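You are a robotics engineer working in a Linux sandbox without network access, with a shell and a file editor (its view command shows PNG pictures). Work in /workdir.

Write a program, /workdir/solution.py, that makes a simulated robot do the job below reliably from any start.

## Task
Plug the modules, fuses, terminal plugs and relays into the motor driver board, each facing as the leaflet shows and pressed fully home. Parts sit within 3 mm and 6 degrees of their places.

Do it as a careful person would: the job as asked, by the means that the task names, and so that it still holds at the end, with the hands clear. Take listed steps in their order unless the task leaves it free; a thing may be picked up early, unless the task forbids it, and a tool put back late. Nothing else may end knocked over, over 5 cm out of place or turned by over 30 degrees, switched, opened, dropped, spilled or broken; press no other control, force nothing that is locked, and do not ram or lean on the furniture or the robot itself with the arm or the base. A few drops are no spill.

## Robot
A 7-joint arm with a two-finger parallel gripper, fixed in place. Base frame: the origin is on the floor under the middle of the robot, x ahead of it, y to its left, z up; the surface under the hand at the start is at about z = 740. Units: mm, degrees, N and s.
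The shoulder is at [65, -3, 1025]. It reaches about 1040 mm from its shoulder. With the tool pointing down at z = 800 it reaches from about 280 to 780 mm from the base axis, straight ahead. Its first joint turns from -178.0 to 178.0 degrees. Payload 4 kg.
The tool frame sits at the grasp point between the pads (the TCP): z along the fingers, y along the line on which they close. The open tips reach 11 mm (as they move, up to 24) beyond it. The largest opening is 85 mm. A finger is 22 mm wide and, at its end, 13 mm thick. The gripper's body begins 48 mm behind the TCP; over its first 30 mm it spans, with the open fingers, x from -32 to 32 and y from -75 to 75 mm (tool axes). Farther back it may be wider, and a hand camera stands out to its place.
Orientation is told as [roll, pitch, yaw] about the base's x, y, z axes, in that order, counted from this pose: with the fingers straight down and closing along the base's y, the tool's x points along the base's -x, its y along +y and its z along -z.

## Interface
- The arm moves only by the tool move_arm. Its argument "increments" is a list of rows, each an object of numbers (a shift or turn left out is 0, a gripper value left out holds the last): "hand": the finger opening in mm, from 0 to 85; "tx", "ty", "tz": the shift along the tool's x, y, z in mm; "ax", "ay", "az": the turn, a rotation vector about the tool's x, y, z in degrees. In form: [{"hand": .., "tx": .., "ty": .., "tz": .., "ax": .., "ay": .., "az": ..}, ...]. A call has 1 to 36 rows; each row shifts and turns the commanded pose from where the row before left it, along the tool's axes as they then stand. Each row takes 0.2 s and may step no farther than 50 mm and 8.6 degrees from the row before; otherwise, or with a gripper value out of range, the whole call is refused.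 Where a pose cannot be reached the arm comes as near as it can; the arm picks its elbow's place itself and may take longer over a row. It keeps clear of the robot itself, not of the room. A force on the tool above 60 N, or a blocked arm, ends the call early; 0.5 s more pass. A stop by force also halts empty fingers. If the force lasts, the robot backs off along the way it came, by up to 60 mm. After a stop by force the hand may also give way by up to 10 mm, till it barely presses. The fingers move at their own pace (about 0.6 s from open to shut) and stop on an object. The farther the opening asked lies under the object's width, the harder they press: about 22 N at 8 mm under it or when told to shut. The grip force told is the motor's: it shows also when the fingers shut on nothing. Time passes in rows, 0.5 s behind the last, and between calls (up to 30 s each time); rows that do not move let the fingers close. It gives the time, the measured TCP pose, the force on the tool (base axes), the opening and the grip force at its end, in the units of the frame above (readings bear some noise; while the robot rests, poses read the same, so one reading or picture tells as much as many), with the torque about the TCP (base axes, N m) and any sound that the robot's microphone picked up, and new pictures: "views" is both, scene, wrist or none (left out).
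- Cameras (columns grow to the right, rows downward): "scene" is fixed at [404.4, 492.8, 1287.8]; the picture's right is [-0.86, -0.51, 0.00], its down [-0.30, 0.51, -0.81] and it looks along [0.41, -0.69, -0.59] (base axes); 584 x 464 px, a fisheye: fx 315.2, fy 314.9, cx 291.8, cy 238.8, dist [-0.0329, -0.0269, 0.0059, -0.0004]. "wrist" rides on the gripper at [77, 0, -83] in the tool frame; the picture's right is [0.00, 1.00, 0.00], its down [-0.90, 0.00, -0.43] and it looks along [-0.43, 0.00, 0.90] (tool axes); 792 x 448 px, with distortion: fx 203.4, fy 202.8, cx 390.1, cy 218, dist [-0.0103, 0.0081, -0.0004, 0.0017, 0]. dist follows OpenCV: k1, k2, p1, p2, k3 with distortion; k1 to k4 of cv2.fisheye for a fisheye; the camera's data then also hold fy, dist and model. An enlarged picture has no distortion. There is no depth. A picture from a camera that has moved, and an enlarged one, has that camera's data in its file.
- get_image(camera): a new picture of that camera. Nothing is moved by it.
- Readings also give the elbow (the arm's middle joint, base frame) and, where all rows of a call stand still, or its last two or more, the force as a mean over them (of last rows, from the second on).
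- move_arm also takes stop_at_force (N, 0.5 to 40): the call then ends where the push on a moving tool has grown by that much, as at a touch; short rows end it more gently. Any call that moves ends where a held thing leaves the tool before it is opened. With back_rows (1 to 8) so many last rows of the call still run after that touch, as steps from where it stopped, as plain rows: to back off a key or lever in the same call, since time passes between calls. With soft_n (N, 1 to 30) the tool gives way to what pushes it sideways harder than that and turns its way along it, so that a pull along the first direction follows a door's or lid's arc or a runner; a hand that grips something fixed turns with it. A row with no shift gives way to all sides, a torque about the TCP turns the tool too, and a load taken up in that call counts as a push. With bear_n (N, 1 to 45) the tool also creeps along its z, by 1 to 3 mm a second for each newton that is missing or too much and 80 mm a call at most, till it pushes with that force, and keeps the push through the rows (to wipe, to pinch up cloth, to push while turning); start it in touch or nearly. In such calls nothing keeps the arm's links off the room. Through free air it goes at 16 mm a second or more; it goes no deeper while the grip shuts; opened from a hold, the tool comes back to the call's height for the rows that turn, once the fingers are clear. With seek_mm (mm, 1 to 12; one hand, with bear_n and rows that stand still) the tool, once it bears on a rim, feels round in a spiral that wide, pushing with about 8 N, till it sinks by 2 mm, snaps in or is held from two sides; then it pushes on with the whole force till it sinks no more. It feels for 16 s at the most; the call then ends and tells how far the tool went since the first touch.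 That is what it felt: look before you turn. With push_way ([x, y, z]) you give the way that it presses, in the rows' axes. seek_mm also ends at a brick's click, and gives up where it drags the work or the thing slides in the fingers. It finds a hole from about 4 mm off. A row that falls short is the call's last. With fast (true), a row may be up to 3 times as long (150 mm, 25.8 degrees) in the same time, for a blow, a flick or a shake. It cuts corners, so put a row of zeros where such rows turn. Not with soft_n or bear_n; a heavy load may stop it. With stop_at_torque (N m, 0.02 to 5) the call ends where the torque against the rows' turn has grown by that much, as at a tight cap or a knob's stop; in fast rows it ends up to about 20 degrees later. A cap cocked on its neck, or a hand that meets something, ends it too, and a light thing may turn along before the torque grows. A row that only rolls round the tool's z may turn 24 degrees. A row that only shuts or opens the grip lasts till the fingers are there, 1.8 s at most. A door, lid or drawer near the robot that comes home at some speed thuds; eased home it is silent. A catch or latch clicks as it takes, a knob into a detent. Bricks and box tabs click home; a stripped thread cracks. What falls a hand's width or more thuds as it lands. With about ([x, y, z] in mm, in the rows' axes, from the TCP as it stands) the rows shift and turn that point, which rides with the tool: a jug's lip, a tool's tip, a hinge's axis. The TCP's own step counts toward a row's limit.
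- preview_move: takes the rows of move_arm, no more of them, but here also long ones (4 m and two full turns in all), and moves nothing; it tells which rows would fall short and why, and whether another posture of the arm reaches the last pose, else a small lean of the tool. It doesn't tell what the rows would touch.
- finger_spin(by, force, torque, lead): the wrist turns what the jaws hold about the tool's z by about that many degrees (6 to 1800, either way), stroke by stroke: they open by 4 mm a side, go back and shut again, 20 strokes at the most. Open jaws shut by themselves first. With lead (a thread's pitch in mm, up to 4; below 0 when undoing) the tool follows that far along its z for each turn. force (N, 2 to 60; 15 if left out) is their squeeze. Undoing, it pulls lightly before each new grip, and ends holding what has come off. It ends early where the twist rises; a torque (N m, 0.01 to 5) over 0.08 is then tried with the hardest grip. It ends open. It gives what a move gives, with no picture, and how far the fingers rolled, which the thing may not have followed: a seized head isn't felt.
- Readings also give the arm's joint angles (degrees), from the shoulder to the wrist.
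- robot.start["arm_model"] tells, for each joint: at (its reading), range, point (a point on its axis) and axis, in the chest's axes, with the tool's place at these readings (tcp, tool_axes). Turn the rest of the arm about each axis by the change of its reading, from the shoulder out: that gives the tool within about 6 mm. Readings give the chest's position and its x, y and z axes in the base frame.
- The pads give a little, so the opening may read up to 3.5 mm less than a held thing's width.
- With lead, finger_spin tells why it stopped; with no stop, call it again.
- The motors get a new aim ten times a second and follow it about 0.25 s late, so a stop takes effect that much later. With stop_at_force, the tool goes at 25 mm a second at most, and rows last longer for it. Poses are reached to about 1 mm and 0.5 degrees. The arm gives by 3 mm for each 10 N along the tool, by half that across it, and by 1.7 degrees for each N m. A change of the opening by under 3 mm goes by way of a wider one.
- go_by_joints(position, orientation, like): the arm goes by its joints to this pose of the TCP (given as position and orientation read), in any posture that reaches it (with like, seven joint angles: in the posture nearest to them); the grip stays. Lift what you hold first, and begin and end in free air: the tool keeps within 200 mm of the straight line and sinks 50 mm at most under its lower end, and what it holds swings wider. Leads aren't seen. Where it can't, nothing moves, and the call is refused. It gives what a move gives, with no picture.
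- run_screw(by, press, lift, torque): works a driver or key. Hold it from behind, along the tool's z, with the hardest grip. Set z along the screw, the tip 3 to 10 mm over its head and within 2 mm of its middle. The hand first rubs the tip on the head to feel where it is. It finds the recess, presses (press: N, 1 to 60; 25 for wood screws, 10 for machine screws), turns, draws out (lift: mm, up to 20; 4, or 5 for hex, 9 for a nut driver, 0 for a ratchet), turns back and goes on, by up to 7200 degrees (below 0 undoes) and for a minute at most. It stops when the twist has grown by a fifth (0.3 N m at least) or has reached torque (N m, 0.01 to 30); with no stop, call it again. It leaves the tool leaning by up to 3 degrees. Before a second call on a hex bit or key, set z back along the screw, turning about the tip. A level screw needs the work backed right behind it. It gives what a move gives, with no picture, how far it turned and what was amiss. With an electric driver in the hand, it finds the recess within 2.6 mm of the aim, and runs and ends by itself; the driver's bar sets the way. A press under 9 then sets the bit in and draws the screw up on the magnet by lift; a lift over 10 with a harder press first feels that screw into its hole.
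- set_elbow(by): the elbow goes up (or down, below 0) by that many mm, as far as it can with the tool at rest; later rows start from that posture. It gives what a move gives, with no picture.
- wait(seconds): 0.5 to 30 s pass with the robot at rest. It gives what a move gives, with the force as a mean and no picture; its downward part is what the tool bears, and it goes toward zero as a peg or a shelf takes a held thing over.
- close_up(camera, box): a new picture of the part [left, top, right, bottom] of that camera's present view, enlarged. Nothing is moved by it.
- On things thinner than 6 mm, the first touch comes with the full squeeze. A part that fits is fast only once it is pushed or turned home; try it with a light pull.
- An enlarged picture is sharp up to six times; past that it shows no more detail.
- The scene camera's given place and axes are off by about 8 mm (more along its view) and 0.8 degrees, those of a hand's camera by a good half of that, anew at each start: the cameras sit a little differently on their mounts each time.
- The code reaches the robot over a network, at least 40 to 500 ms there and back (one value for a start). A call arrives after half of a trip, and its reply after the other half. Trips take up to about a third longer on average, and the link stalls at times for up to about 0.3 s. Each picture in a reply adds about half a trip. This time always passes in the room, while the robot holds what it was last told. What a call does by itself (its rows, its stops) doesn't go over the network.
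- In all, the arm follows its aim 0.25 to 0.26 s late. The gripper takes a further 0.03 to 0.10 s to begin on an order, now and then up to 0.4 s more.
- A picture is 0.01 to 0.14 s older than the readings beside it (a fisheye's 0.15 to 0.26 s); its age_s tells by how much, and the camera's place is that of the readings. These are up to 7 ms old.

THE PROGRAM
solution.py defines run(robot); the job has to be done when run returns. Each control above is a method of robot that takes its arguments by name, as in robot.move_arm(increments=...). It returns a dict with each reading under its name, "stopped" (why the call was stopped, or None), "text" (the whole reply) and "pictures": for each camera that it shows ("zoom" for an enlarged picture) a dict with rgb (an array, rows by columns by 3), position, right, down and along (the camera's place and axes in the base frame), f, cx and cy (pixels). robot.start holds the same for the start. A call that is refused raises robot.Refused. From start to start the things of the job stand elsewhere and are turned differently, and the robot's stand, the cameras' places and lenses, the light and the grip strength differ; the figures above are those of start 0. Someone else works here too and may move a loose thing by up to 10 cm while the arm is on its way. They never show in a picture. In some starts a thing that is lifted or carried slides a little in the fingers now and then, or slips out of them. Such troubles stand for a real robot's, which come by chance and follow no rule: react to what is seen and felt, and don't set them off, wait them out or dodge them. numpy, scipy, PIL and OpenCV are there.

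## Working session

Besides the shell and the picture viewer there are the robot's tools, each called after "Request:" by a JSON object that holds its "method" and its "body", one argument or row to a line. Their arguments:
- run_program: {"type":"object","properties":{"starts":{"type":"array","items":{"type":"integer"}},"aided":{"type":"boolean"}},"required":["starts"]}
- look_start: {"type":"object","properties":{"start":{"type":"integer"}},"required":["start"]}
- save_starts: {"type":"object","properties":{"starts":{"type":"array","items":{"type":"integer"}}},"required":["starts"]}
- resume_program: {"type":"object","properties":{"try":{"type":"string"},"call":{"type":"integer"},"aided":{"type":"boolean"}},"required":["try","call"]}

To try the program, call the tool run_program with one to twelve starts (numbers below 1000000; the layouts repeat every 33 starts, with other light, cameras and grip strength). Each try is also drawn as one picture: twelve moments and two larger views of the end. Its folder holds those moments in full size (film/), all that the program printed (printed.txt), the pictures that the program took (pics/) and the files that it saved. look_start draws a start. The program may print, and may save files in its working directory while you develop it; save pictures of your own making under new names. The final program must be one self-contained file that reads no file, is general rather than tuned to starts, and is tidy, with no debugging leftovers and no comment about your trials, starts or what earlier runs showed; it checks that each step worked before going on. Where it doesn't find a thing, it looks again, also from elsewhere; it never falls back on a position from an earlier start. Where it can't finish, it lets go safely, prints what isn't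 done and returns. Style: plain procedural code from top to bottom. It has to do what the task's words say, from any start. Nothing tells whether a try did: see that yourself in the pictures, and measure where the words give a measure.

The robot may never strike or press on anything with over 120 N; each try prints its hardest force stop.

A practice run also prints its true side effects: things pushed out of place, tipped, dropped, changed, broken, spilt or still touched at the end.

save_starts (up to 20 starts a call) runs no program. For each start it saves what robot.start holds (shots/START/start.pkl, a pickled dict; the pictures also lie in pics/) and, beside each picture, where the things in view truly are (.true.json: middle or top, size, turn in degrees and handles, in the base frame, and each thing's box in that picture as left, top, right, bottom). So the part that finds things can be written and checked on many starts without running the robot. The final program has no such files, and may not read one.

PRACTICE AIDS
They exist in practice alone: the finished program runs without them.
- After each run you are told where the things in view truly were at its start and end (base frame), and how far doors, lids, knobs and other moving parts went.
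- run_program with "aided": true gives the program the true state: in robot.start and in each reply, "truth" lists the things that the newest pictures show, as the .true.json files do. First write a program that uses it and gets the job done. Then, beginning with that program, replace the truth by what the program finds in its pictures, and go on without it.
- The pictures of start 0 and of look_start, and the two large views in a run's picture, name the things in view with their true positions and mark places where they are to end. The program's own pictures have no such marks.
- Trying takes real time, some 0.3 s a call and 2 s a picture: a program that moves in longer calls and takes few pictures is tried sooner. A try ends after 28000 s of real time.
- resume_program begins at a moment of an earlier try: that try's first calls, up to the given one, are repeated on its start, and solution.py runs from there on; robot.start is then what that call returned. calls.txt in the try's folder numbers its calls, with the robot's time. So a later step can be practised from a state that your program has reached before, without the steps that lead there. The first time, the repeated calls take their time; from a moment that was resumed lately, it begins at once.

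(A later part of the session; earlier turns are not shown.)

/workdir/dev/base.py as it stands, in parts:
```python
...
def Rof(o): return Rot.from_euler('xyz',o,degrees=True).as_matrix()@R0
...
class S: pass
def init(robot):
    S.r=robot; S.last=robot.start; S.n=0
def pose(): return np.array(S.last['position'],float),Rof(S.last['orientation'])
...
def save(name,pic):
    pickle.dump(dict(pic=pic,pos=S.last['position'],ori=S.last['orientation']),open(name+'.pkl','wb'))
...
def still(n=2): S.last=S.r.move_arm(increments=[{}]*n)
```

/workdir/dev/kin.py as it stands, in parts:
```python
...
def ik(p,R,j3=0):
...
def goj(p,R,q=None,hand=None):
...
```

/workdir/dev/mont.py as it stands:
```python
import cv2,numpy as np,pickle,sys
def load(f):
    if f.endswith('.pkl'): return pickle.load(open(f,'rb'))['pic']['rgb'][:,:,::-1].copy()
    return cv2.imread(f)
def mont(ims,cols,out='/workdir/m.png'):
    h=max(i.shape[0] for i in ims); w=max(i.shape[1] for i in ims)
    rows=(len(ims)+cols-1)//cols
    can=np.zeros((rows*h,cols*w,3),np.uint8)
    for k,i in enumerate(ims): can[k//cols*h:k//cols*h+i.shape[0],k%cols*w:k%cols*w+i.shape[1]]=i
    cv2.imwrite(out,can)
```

View /workdir/m.png

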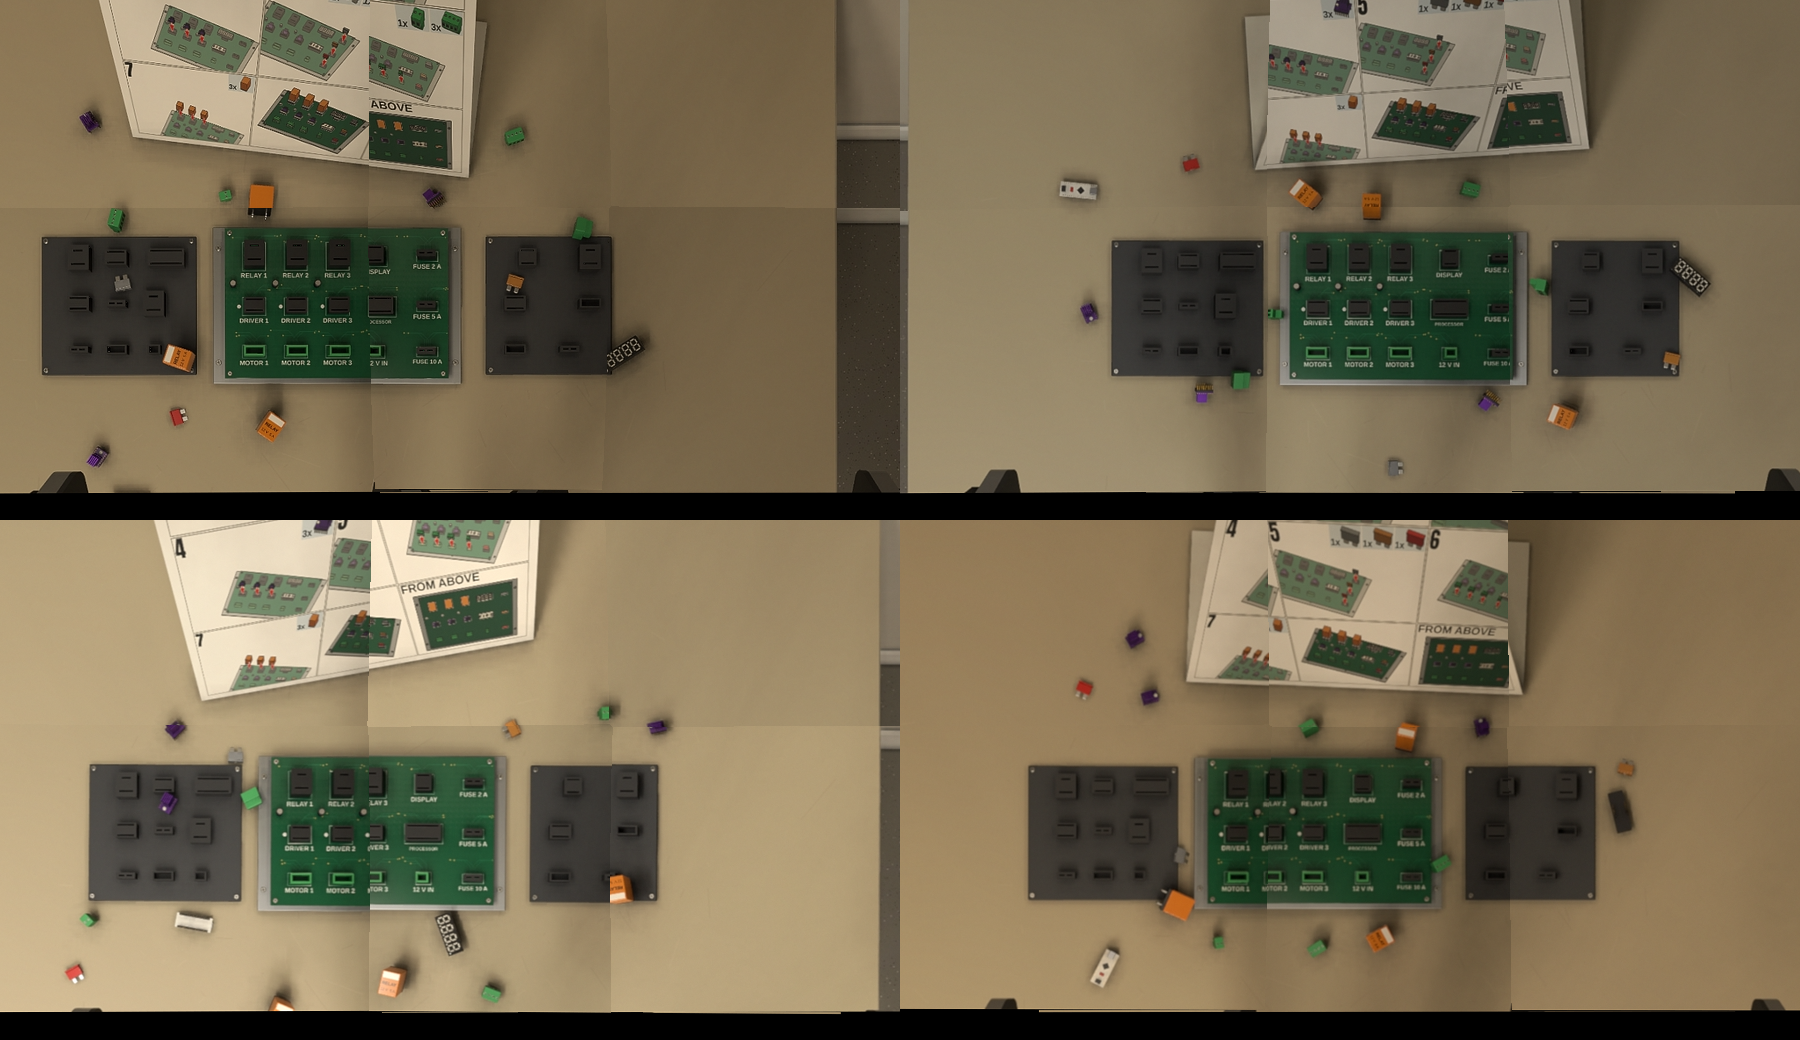

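```bash
cd /workdir
cat dev/base.py dev/kin.py > solution.py; cat >> solution.py <<'EOF'
def run(robot):
    init(robot); log=open('log.txt','w')
    def pr(*a): print(*a,file=log,flush=True)
    def st(tag): 
        r=S.last; pr(tag,r['time'],r['position'],r['orientation'],r['ft_force'],r['torque'],r['opening'],r['stopped'])
    sc=robot.start['pictures']['scene']
    T=np.array([400,-250,1080.]); 
    d=T+[0,0,60]-sc['position']; az=np.degrees(np.arctan2(d[1],d[0]))
    for k,(yaw,h) in enumerate(((az+90,85),(az+90,25),(az+180,25),(az+180,85))):
        goj(T,Rof([0,0,yaw]),hand=h); still(4)
        c=np.array([sc['right'],sc['down'],sc['along']])@d; th=np.arctan2(np.hypot(c[0],c[1]),c[2]); uv=np.array([sc['cx'],sc['cy']])+sc['f']*th*c[:2]/np.hypot(c[0],c[1])
        z=robot.close_up(camera='scene',box=[int(max(0,uv[0]-130)),int(max(0,uv[1]-120)),int(min(584,uv[0]+130)),int(uv[1]+100)]); save('g%d'%k,z['pictures']['zoom'])
    goj([420,60,900],Rof([0,0,90]),hand=0); st('arrive')
    for i in range(5): still(1); st('still')
    S.last=robot.move_arm(increments=[dict(tx=40)]); st('tx40')
    for i in range(3): still(1); st('still')
    S.last=robot.move_arm(increments=[dict(tx=-40)]); st('tx-40')
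    for i in range(3): S.last=robot.wait(seconds=.5); st('wait')
    for i in range(4): S.last=robot.move_arm(increments=[dict(ty=.3)]); st('ty.3')
    for i in range(2): S.last=robot.move_arm(increments=[dict(ty=-.3),{}]); st('ty-.3')
    for tilt in (0,15,30,45,60,-15,-30,-40):
        R=Rof([0,tilt,90]); tip=np.array([400,60,760.])
        goj(tip-24*R[:,2],R); st('pre%d'%tilt)
        t=R.T@[0,0,-2.]
        S.last=robot.move_arm(increments=[dict(tx=t[0],tz=t[2])]*12,stop_at_force=3); st('touch'); 
        if tilt==0: pr(S.last['text'])
        still(3); st('still'); p,Rr=pose(); pr('  tipz',(p+24*Rr[:,2]).round(2))
        if tilt==0:
          for i in range(5):
            S.last=robot.move_arm(increments=[dict(tx=t[0]/2,tz=t[2]/2),{},{},{}]); st('push')
        t=R.T@[0,0,25.]; S.last=robot.move_arm(increments=[dict(tx=t[0],tz=t[2])]); st('up')
EOF
```

```text
(no output)
```

Request:
{"method": "run_program", "body": {
  "starts": [3]
}}

```text
start 3: the program crashed; ended at 8 s after 3 calls; force stops 0; side effects: none; picture: runs/006_start3/film.png
truly, at the start (base frame, mm): plug-in relay middle [725.0, 377.0, 761.0], turned -113.0 degrees; plug-in relay middle [590.0, 247.0, 758.0], turned 90.0 degrees; plug-in relay middle [349.0, -297.0, 761.0], turned -78.0 degrees; stepper driver middle [603.0, 339.0, 755.0], turned -114.0 degrees; stepper driver middle [381.0, -64.0, 751.0], turned 130.0 degrees; stepper driver middle [411.0, -285.0, 751.0], turned -88.0 degrees; wide terminal plug middle [591.0, 294.0, 754.0], turned -158.0 degrees; wide terminal plug middle [677.0, -68.0, 750.0], turned -139.0 degrees; wide terminal plug middle [683.0, 13.0, 750.0], turned 14.0 degrees; display module middle [729.0, -336.0, 749.0], turned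 -169.0 degrees; processor module middle [680.0, 221.0, 747.0], turned -40.0 degrees; narrow terminal plug middle [504.0, 153.0, 754.0], turned -111.0 degrees; red blade fuse middle [473.0, 236.0, 744.0], turned 92.0 degrees; brown blade fuse middle [644.0, -185.0, 745.0], turned -93.0 degrees; grey blade fuse middle [684.0, 152.0, 742.0], turned -120.0 degrees; leaflet middle [840.0, 22.0, 873.0], turned -93.0 degrees
truly, at the end (base frame, mm): plug-in relay middle [725.0, 377.0, 761.0], turned -113.0 degrees; plug-in relay middle [590.0, 247.0, 758.0], turned 90.0 degrees; plug-in relay middle [349.0, -297.0, 761.0], turned -78.0 degrees; stepper driver middle [603.0, 339.0, 755.0], turned -114.0 degrees; stepper driver middle [381.0, -64.0, 751.0], turned 130.0 degrees; stepper driver middle [411.0, -285.0, 751.0], turned -88.0 degrees; wide terminal plug middle [591.0, 294.0, 754.0], turned -158.0 degrees; wide terminal plug middle [677.0, -68.0, 750.0], turned -139.0 degrees; wide terminal plug middle [683.0, 13.0, 750.0], turned 14.0 degrees; display module middle [729.0, -336.0, 749.0], turned -169.0 degrees; processor module middle [680.0, 221.0, 747.0], turned -40.0 degrees; narrow terminal plug middle [504.0, 153.0, 754.0], turned -111.0 degrees; red blade fuse middle [473.0, 236.0, 744.0], turned 92.0 degrees; brown blade fuse middle [644.0, -185.0, 745.0], turned -93.0 degrees; grey blade fuse middle [684.0, 152.0, 742.0], turned -120.0 degrees
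Traceback (most recent call last):
  File "solution.py", line 93, in run
    z=robot.close_up(camera='scene',box=[int(max(0,uv[0]-130)),int(max(0,uv[1]-120)),int(min(584,uv[0]+130)),int(uv[1]+100)]); save('g%d'%k,z['pictures']['zoom'])
Refused: 473 is not a number from 0 to 464
```

```bash
cd /workdir; cat runs/006_start3/log.txt | cut -c1-170; python3 -c "
import sys; sys.path.insert(0,'dev')
from mont import *
ims=[load(f'runs/006_start3/g{i}.pkl') for i in range(4)]
mont(ims,2,'m.png')"
```

```text
Traceback (most recent call last):
  File "<string>", line 4, in <module>
    ims=[load(f'runs/006_start3/g{i}.pkl') for i in range(4)]
         ~~~~^^^^^^^^^^^^^^^^^^^^^^^^^^^^^
  File "/workdir/dev/mont.py", line 3, in load
    if f.endswith('.pkl'): return pickle.load(open(f,'rb'))['pic']['rgb'][:,:,::-1].copy()
                                              ~~~~^^^^^^^^
FileNotFoundError: [Errno 2] No such file or directory: 'runs/006_start3/g0.pkl'
```

View /workdir/m.png

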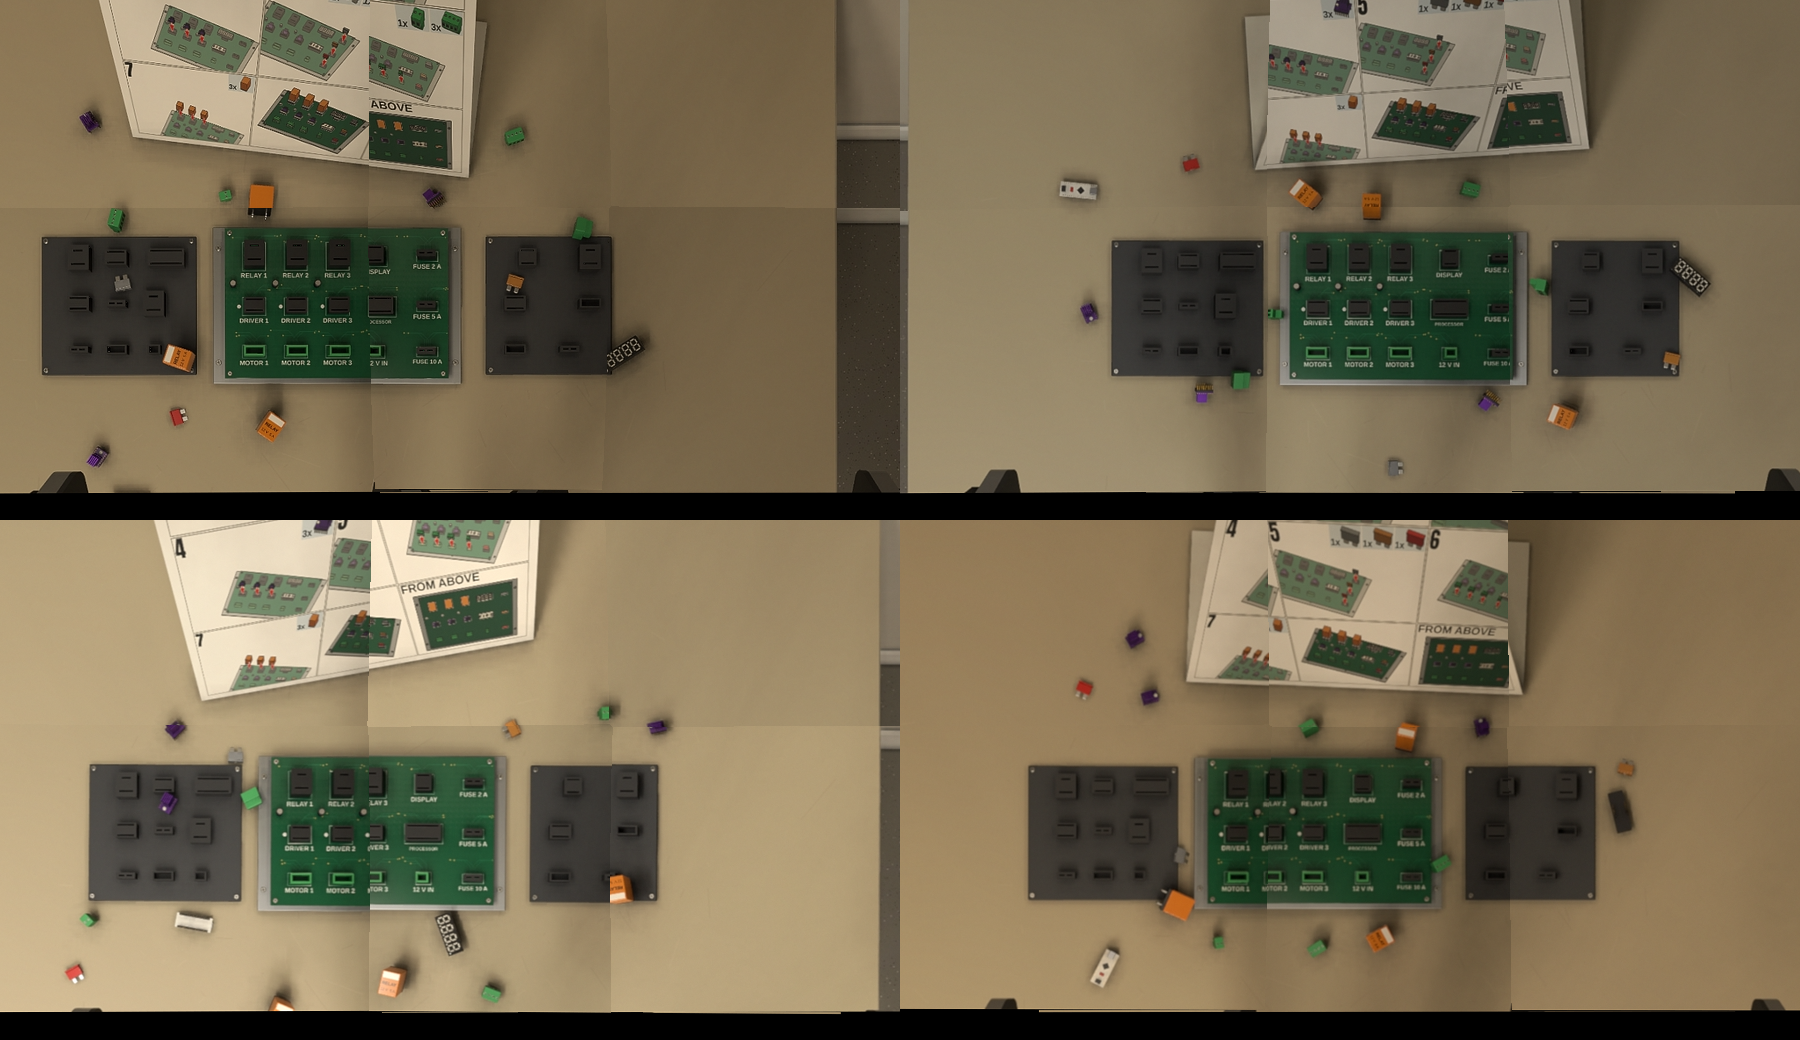

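```bash
cd /workdir; sed -i 's/int(uv\[1\]+100)/int(min(464,uv[1]+100))/; s/T=np.array(\[400,-250,1080.\])/T=np.array([450,-220,1130.])/' solution.py; rm m.png
```

```text
(no output)
```

Request:
{"method": "run_program", "body": {
  "starts": [3]
}}

```text
start 3: the program ran to its end; ended at 94 s after 69 calls; force stops 1, the hardest at 73 N; side effects: none; picture: runs/007_start3/film.png
truly, at the start (base frame, mm): plug-in relay middle [725.0, 377.0, 761.0], turned -113.0 degrees; plug-in relay middle [590.0, 247.0, 758.0], turned 90.0 degrees; plug-in relay middle [349.0, -297.0, 761.0], turned -78.0 degrees; stepper driver middle [603.0, 339.0, 755.0], turned -114.0 degrees; stepper driver middle [381.0, -64.0, 751.0], turned 130.0 degrees; stepper driver middle [411.0, -285.0, 751.0], turned -88.0 degrees; wide terminal plug middle [591.0, 294.0, 754.0], turned -158.0 degrees; wide terminal plug middle [677.0, -68.0, 750.0], turned -139.0 degrees; wide terminal plug middle [683.0, 13.0, 750.0], turned 14.0 degrees; display module middle [729.0, -336.0, 749.0], turned -169.0 degrees; processor module middle [680.0, 221.0, 747.0], turned -40.0 degrees; narrow terminal plug middle [504.0, 153.0, 754.0], turned -111.0 degrees; red blade fuse middle [473.0, 236.0, 744.0], turned 92.0 degrees; brown blade fuse middle [644.0, -185.0, 745.0], turned -93.0 degrees; grey blade fuse middle [684.0, 152.0, 742.0], turned -120.0 degrees; leaflet middle [840.0, 22.0, 873.0], turned -93.0 degrees
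truly, at the end (base frame, mm): plug-in relay middle [725.0, 377.0, 761.0], turned -113.0 degrees; plug-in relay middle [590.0, 247.0, 758.0], turned 90.0 degrees; plug-in relay middle [349.0, -297.0, 761.0], turned -78.0 degrees; stepper driver middle [603.0, 339.0, 755.0], turned -114.0 degrees; stepper driver middle [381.0, -64.0, 751.0], turned 130.0 degrees; stepper driver middle [411.0, -285.0, 751.0], turned -88.0 degrees; wide terminal plug middle [591.0, 294.0, 754.0], turned -158.0 degrees; wide terminal plug middle [677.0, -68.0, 750.0], turned -139.0 degrees; wide terminal plug middle [683.0, 13.0, 750.0], turned 14.0 degrees; display module middle [729.0, -336.0, 749.0], turned -169.0 degrees; processor module middle [680.0, 221.0, 747.0], turned -40.0 degrees; narrow terminal plug middle [504.0, 153.0, 754.0], turned -111.0 degrees; red blade fuse middle [473.0, 236.0, 744.0], turned 92.0 degrees; brown blade fuse middle [644.0, -185.0, 745.0], turned -93.0 degrees; grey blade fuse middle [684.0, 152.0, 742.0], turned -120.0 degrees; leaflet middle [840.0, 22.0, 873.0], turned -93.0 degrees
```

```bash
cd /workdir; cat runs/007_start3/log.txt | cut -c1-170 | tr -d ' ' ; python3 -c "
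import sys; sys.path.insert(0,'dev')
from mont import *
ims=[load(f'runs/007_start3/g{i}.pkl') for i in range(4)]
mont(ims,2,'m.png')"
```

```text
arrive22.8[419.8,59.1,900.5][0.2,0.1,90.0][0.2,0.9,0.0][-0.03,0.0,0.01]0.2None
still23.6[419.9,59.0,900.4][0.2,0.0,90.1][0.7,0.2,0.4][0.0,-0.03,0.02]0.2None
still24.4[419.9,59.0,900.4][0.2,0.0,90.1][-0.3,0.6,-0.5][0.01,-0.02,0.01]0.2None
still25.2[419.9,59.0,900.5][0.2,0.0,90.1][0.9,-0.2,0.4][0.01,0.03,0.04]0.2None
still26.0[419.9,59.0,900.4][0.2,0.0,90.1][-0.5,1.1,0.2][-0.03,0.05,0.03]0.2None
still26.8[419.9,59.0,900.4][0.2,0.0,90.1][0.7,0.0,-0.1][0.06,-0.03,-0.01]0.2None
tx4027.6[419.1,18.8,898.9][0.2,-0.1,90.1][-0.1,-0.7,-0.8][-0.02,-0.03,0.0]0.2None
still28.4[418.9,18.6,899.0][0.2,0.0,90.1][0.5,-0.4,0.2][0.0,0.02,-0.01]0.2None
still29.3[418.9,18.6,899.0][0.2,0.0,90.1][-0.2,-0.1,-0.4][0.01,-0.02,0.02]0.2None
still30.1[419.0,18.6,899.0][0.2,0.0,90.1][0.1,-0.1,-0.3][-0.02,0.0,0.0]0.2None
tx-4030.9[418.9,58.9,898.1][0.2,0.2,90.1][-0.3,0.5,0.6][-0.03,0.01,-0.02]0.2None
wait32.0[418.9,58.6,898.0][0.2,0.0,90.1][-0.6,-1.0,0.0][0.0,0.0,0.02]0.2None
wait33.1[418.9,58.6,898.0][0.2,0.0,90.1][0.7,-0.1,-0.6][0.04,0.03,0.0]0.2None
wait34.2[418.9,58.6,898.0][0.2,0.0,90.1][1.0,0.1,-0.2][-0.01,0.03,-0.02]0.2None
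ty.335.0[418.8,58.4,899.4][0.2,0.0,90.1][0.5,-0.4,0.2][0.0,-0.02,-0.01]0.2None
ty.335.8[418.8,58.4,899.2][0.2,0.0,90.1][-0.1,-0.1,0.3][-0.02,-0.01,-0.01]0.2None
ty.336.6[418.8,58.4,899.2][0.2,0.0,90.1][0.2,-0.7,0.4][-0.02,-0.04,0.0]0.2None
ty.337.4[418.1,59.2,899.1][0.2,0.0,90.1][0.4,0.2,-0.2][0.02,-0.01,0.01]0.2None
ty-.338.4[418.2,59.1,899.2][0.2,0.0,90.1][0.6,-0.2,0.5][0.01,-0.01,0.0]0.2None
ty-.339.3[418.9,60.1,900.2][0.2,0.0,90.1][0.0,0.7,-0.1][0.02,-0.02,0.0]0.2None
pre040.8[401.1,60.2,784.0][0.2,0.0,90.1][-0.1,0.0,0.0][0.01,0.02,0.02]0.2None
touch43.8[400.4,59.3,763.9][0.2,0.0,90.1][0.9,-0.3,-0.2][0.01,-0.01,0.03]0.2stoppedinrow12:theforceonthetoolchangedbyasmuchaswasasked;thec
time:43.8
position:[400.4,59.3,763.9]
orientation:[0.2,0.0,90.1]
ft_force:[0.9,-0.3,-0.2]
torque:[0.01,-0.01,0.03]
opening:0.2
finger_force:17.9
jointangles:[8.8,35.0,-1.2,125.4,2.0,19.8,-101.6]
elbow:[300.8,30.8,1369.2]
jointsallowaturnaboutthetool'szof:[140.0,-350.0]
chestposition:[-0.1,0.1,1024.9]
chestaxes:[[1.0,0.0,0.0],[0.0,1.0,0.0],[0.0,0.0,1.0]]
stoppedinrow12:theforceonthetoolchangedbyasmuchaswasasked;thecommandedposenowliesontherow'sline,asfaralongasthetoolgot
still44.9[400.4,59.2,763.9][0.2,0.0,90.1][0.4,0.1,-0.5][-0.02,0.02,0.01]0.2None
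tipz[400.3259.2739.9]
push46.3[400.5,59.2,763.9][0.2,0.0,90.1][0.3,-0.3,3.0][-0.01,-0.01,0.0]0.2None
push47.7[400.5,59.2,763.9][0.2,0.0,90.1][-1.0,0.0,6.0][-0.05,0.03,0.0]0.2None
push49.1[400.5,59.2,763.8][0.1,0.0,90.1][-1.2,-0.5,7.8][0.01,0.03,-0.04]0.2None
push50.5[400.5,59.2,763.8][0.1,0.0,90.1][-2.4,0.2,11.1][-0.03,0.0,0.02]0.2None
push51.9[400.5,59.2,763.8][0.1,0.0,90.1][-2.4,0.0,12.4][0.0,0.05,0.01]0.2None
up52.7[399.8,59.2,783.7][0.1,0.0,90.1][0.0,0.1,-0.2][0.02,-0.03,-0.02]0.2None
pre1554.1[401.0,66.2,783.4][-0.1,15.1,89.8][-0.3,-0.4,-0.2][-0.05,0.0,-0.01]0.2None
touch56.8[400.3,65.2,765.8][0.0,15.1,89.8][0.1,0.0,0.5][-0.01,0.0,-0.04]0.2stoppedinrow11:theforceonthetoolchangedbyasmuchaswasasked;theco
still58.0[400.9,66.3,766.0][0.0,15.2,89.8][0.7,0.0,0.4][-0.02,-0.01,-0.01]0.2None
tipz[400.8860.01742.84]
up58.8[401.1,65.7,790.3][-0.1,15.1,89.8][0.3,0.4,0.2][0.0,-0.02,0.05]0.2None
pre3060.3[399.7,71.9,781.5][0.0,29.9,90.0][-0.5,-0.5,0.2][0.01,0.0,0.02]0.2None
touch62.8[400.2,71.9,766.1][0.0,29.9,90.0][0.2,-0.1,0.2][0.01,-0.02,0.03]0.2stoppedinrow9:theforceonthetoolchangedbyasmuchaswasasked;theco
still64.0[400.2,71.9,766.1][0.0,29.9,90.0][-0.6,-0.2,-0.2][0.0,-0.03,0.05]0.2None
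tipz[400.259.94745.29]
up64.8[399.7,72.1,791.0][-0.1,29.8,89.9][0.0,-0.4,0.7][-0.01,-0.02,0.0]0.2None
pre4566.2[400.5,78.3,778.5][-0.1,45.3,90.1][-0.4,0.1,-0.1][-0.01,0.0,-0.03]0.2None
touch68.5[399.7,77.9,764.5][0.0,45.3,90.1][0.0,0.3,0.9][-0.02,0.02,0.01]0.2stoppedinrow9:theforceonthetoolchangedbyasmuchaswasasked;thecom
still69.7[399.7,77.7,764.5][0.0,45.2,90.1][1.0,-0.1,0.2][0.01,0.0,0.0]0.2None
tipz[399.7360.67747.59]
up70.5[398.8,76.9,789.4][-0.1,45.2,90.0][-0.1,-0.5,0.1][0.05,-0.02,-0.02]0.2None
pre6071.9[399.8,81.9,771.9][0.1,60.0,90.0][0.2,-0.5,0.4][0.02,0.01,0.03]0.2None
touch74.0[400.7,80.8,761.4][0.2,59.9,90.1][-0.6,0.6,0.8][-0.01,0.0,0.01]0.2stoppedinrow8:theforceonthetoolchangedbyasmuchaswasasked;thecom
still75.2[400.6,80.7,761.4][0.2,59.9,90.1][0.5,-0.5,0.5][-0.01,-0.01,0.02]0.2None
tipz[400.5559.94749.36]
up76.0[402.5,80.6,787.8][0.2,59.8,90.1][-0.6,0.0,1.1][-0.02,-0.01,0.01]0.2None
pre-1577.7[382.2,59.9,766.4][18.8,37.2,99.4][1.6,-2.0,1.6][-0.18,0.0,-0.01]0.2stoppedinrow6:theforceonthetoolpasseditslimitat73N(thereading
touch78.7[381.5,61.8,766.7][19.2,37.2,99.8][-0.4,0.6,0.6][0.0,0.01,0.01]0.2stoppedinrow2:theforceonthetoolchangedbyasmuchaswasasked;thecom
still79.9[381.6,61.6,766.7][19.2,37.2,99.8][-1.0,0.9,1.2][-0.03,0.01,0.0]0.2None
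tipz[376.1546.75748.65]
up80.7[387.3,82.8,780.0][19.1,37.2,99.8][-0.5,-0.6,0.0][0.0,-0.01,0.01]0.2None
pre-3084.0[399.6,46.1,781.6][0.2,-29.7,89.8][-0.4,0.4,-0.3][-0.01,0.0,-0.03]0.2None
touch86.6[398.7,47.6,766.2][0.2,-29.7,89.8][0.6,-0.5,0.5][0.01,-0.01,0.02]0.2stoppedinrow10:theforceonthetoolchangedbyasmuchaswasasked;the
still87.8[399.3,48.4,766.0][0.2,-29.8,89.8][0.5,-0.2,0.6][0.03,0.0,0.0]0.2None
tipz[399.2660.33745.17]
up88.6[399.4,48.2,791.8][0.1,-29.6,89.8][0.0,-0.5,0.0][-0.05,0.04,0.03]0.2None
pre-4089.8[400.6,43.9,779.0][0.0,-40.3,90.1][0.0,0.0,-0.4][-0.01,-0.02,0.0]0.2None
touch92.1[399.3,43.3,765.3][0.0,-40.3,90.1][0.7,1.2,0.5][-0.02,-0.02,0.0]0.2stoppedinrow8:theforceonthetoolchangedbyasmuchaswasasked;theco
still93.3[399.3,43.3,765.3][0.0,-40.3,90.1][0.5,0.2,0.1][0.0,-0.01,0.0]0.2None
tipz[399.2758.82747.]
up94.1[400.6,43.9,790.0][0.0,-40.1,90.1][-0.1,0.5,0.5][0.0,-0.02,0.02]0.2None
```

View /workdir/m.png

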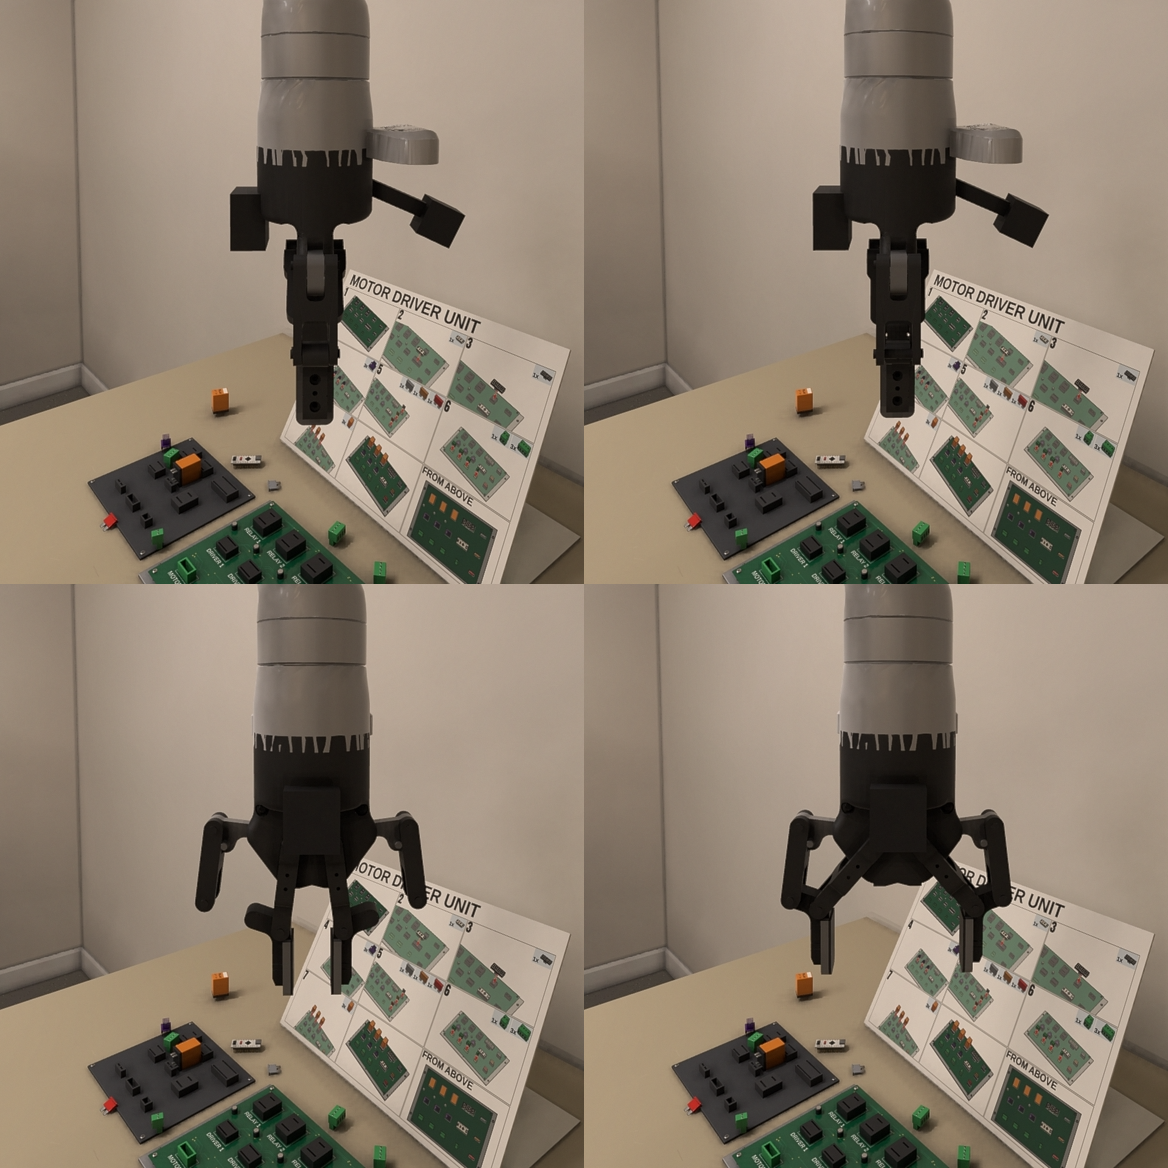

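```bash
cd /workdir
cat dev/base.py dev/kin.py > solution.py; cat >> solution.py <<'EOF'
def run(robot):
    init(robot); L=[]
    def mv(tag,rows,**k):
        S.last=robot.move_arm(increments=rows,**k); r=S.last; L.append((tag,r['time'],r['position'],r['orientation'],r['joint angles'],r['ft_force']))
    goj([550,0,900],Rof([0,0,90]),hand=20); 
    for ax in ('tx','ty','tz'):
        for i in range(15): mv(ax+'+',[{ax:.2}])
        for i in range(15): mv(ax+'-',[{ax:-.2}])
    for i in range(12): mv('dn',[{'tz':2.},{}])
    for i in range(3): mv('up',[{'tz':-8.},{}])
    for i in range(5):
        mv('dn',[{'tz':1.}]*10); mv('up',[{'tz':-1.}]*10)
    for i in range(3):
        mv('dnf',[{'tz':1.}]*10,stop_at_force=5); mv('upf',[{'tz':-1.}]*10,stop_at_force=5)
    for i in range(3):
        mv('dns',[{'tz':1.}]*10,soft_n=3); mv('ups',[{'tz':-1.}]*10,soft_n=3)
    pickle.dump(L,open('L.pkl','wb'))
EOF
```

```text
(no output)
```

Request:
{"method": "run_program", "body": {
  "starts": [3]
}}

```text
start 3: the program ran to its end; ended at 152 s after 129 calls; force stops 0; side effects: none; picture: runs/008_start3/film.png
truly, at the start (base frame, mm): plug-in relay middle [725.0, 377.0, 761.0], turned -113.0 degrees; plug-in relay middle [590.0, 247.0, 758.0], turned 90.0 degrees; plug-in relay middle [349.0, -297.0, 761.0], turned -78.0 degrees; stepper driver middle [603.0, 339.0, 755.0], turned -114.0 degrees; stepper driver middle [381.0, -64.0, 751.0], turned 130.0 degrees; stepper driver middle [411.0, -285.0, 751.0], turned -88.0 degrees; wide terminal plug middle [591.0, 294.0, 754.0], turned -158.0 degrees; wide terminal plug middle [677.0, -68.0, 750.0], turned -139.0 degrees; wide terminal plug middle [683.0, 13.0, 750.0], turned 14.0 degrees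; display module middle [729.0, -336.0, 749.0], turned -169.0 degrees; processor module middle [680.0, 221.0, 747.0], turned -40.0 degrees; narrow terminal plug middle [504.0, 153.0, 754.0], turned -111.0 degrees; red blade fuse middle [473.0, 236.0, 744.0], turned 92.0 degrees; brown blade fuse middle [644.0, -185.0, 745.0], turned -93.0 degrees; grey blade fuse middle [684.0, 152.0, 742.0], turned -120.0 degrees; leaflet middle [840.0, 22.0, 873.0], turned -93.0 degrees
truly, at the end (base frame, mm): plug-in relay middle [725.0, 377.0, 761.0], turned -113.0 degrees; plug-in relay middle [590.0, 247.0, 758.0], turned 90.0 degrees; plug-in relay middle [349.0, -297.0, 761.0], turned -78.0 degrees; stepper driver middle [381.0, -64.0, 751.0], turned 130.0 degrees; stepper driver middle [411.0, -285.0, 751.0], turned -88.0 degrees; wide terminal plug middle [591.0, 294.0, 754.0], turned -158.0 degrees; wide terminal plug middle [677.0, -68.0, 750.0], turned -139.0 degrees; wide terminal plug middle [683.0, 13.0, 750.0], turned 14.0 degrees; display module middle [729.0, -336.0, 749.0], turned -169.0 degrees; processor module middle [680.0, 221.0, 747.0], turned -40.0 degrees; narrow terminal plug middle [504.0, 153.0, 754.0], turned -111.0 degrees; brown blade fuse middle [644.0, -185.0, 745.0], turned -93.0 degrees; grey blade fuse middle [684.0, 152.0, 742.0], turned -120.0 degrees; leaflet middle [840.0, 22.0, 873.0], turned -93.0 degrees
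```

```bash
cd /workdir; python3 -c "
import pickle,numpy as np
L=pickle.load(open('runs/008_start3/L.pkl','rb'))
P=np.array([l[2] for l in L])-[550,0,900]; Q=np.array([l[4] for l in L])
np.set_printoptions(linewidth=250,precision=1,suppress=True)
for a,b in ((0,30),(30,60),(60,90),(90,105),(105,127)):
    print(L[a][0]); 
    for k in range(3): print(' '.join('%.1f'%v for v in P[a:b,k]))
print(Q[0:30:2].T)
"
```

```text
tx+
0.0 0.0 0.0 0.0 0.0 0.0 -0.7 -0.7 -0.6 -0.6 -0.6 -0.6 0.0 -0.7 -0.7 -0.7 -0.7 -0.7 -1.3 -1.2 -0.6 -0.7 -0.7 -0.7 -0.8 -0.8 -0.8 0.2 0.1 0.2
-1.1 -1.1 -1.1 -1.1 -1.1 -1.1 -1.9 -1.8 -1.7 -1.7 -1.7 -1.7 -2.6 -3.2 -3.1 -3.1 -3.1 -3.1 -2.4 -2.5 -1.7 -1.8 -1.8 -1.8 -0.2 -0.4 -0.3 0.5 0.4 0.4
-0.1 -0.2 -0.1 -0.1 -0.2 -0.2 -0.4 -0.3 1.0 1.0 0.9 1.0 -0.2 -0.4 -0.2 -0.3 -0.3 -0.3 0.7 0.6 -0.2 -0.1 -0.1 -0.2 0.8 0.7 0.6 -0.3 -0.2 -0.2
ty+
0.2 -1.6 -0.6 -1.7 -1.6 -1.5 -1.5 -1.5 -1.5 -1.5 -2.3 -2.8 -2.8 -2.9 -2.9 -3.7 -3.0 -2.9 -2.3 -2.3 -2.3 -1.5 -1.5 -1.5 -1.5 -1.5 -0.7 -0.7 -0.7 0.0
0.4 0.4 -0.6 0.2 0.1 0.2 0.2 0.2 0.2 0.2 1.1 0.2 0.3 0.3 0.3 -0.6 0.3 0.4 -0.4 -0.3 -0.3 0.6 0.4 0.4 0.4 0.4 -0.3 -0.3 -0.3 0.7
-0.3 -0.4 -0.1 0.8 0.7 -0.3 -0.2 -0.2 -0.2 -0.2 0.8 -0.5 0.9 0.8 0.8 -0.3 -0.4 0.6 -0.7 -0.6 -0.6 0.7 -0.5 -0.4 -0.3 -0.3 -0.3 -0.4 -0.3 -0.1
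tz+
-0.1 0.0 0.0 0.0 -0.8 -0.7 -0.7 -0.8 -0.7 -0.7 -0.7 -0.7 -0.7 -0.1 -0.8 -0.7 -0.7 -0.7 -0.6 0.3 0.2 -0.6 -0.5 -0.6 -0.5 -0.5 -0.6 -0.5 -0.5 -0.5
0.6 0.6 0.6 0.6 -0.3 -0.2 -0.2 0.0 0.0 0.0 0.0 0.0 0.0 0.9 -0.2 -0.0 -0.0 -0.0 -0.2 -0.8 -0.6 -0.0 -0.1 -0.1 0.1 0.1 0.1 0.1 0.1 0.1
-0.2 -0.1 -0.1 -0.1 -1.2 -1.1 -1.1 -2.2 -2.1 -2.1 -2.1 -2.1 -2.1 -1.8 -3.3 -2.1 -2.2 -2.2 -1.1 -0.9 -1.1 -1.2 -1.0 -1.1 0.0 -0.1 -0.1 -0.1 -0.1 -0.1
dn
-0.2 -0.1 0.1 0.0 -0.7 -0.6 -0.4 -0.5 -0.5 -0.5 0.1 0.0 -0.1 0.1 0.4
0.1 -0.0 0.2 -0.1 0.9 -0.8 -0.8 -1.0 -0.8 -0.7 0.0 0.0 -0.0 0.3 -0.5
-1.2 -4.0 -5.6 -8.1 -10.1 -11.0 -13.4 -15.7 -17.6 -19.6 -21.8 -23.9 -16.1 -7.9 0.5
dn
-0.5 -0.3 -0.1 -0.6 -0.5 0.1 -0.7 -0.4 0.1 0.0 -0.3 -0.1 -0.3 0.1 -0.6 -0.4 -0.3 0.1 -0.2 0.2 -0.1 0.5
-0.0 0.0 -0.1 -0.0 -0.2 -0.4 0.4 0.6 -0.2 0.0 0.3 0.4 0.3 -0.4 0.0 -0.2 -0.2 -0.6 -0.2 -0.4 -0.2 -0.4
-10.4 -0.3 -9.8 0.2 -10.0 -0.3 -9.9 0.3 -10.7 -0.2 -11.0 0.4 -10.1 0.6 -10.0 0.0 -9.9 -0.1 -10.5 0.0 -10.1 0.5
[[  6.8   6.8   6.8   6.7   6.8   6.8   6.6   6.6   6.6   6.7   6.8   6.8   7.    6.9   7. ]
 [ 32.6  32.6  32.6  32.5  32.4  32.4  32.6  32.5  32.5  32.3  32.5  32.5  32.4  32.4  32.6]
 [ 11.   11.   11.   11.   11.1  11.1  11.   11.1  11.1  11.1  11.1  11.1  11.1  11.1  11.1]
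 [ 90.6  90.6  90.6  90.7  90.6  90.6  90.5  90.7  90.7  90.8  90.7  90.7  90.7  90.7  90.6]
 [ -7.   -7.   -7.   -7.   -6.9  -6.9  -7.   -7.   -7.   -6.9  -7.   -7.   -6.9  -6.9  -7. ]
 [ 57.6  57.6  57.6  57.5  57.7  57.7  57.6  57.6  57.6  57.6  57.5  57.5  57.7  57.7  57.6]
 [-83.5 -83.5 -83.5 -83.4 -83.5 -83.5 -83.4 -83.3 -83.3 -83.4 -83.4 -83.4 -83.6 -83.6 -83.7]]
```

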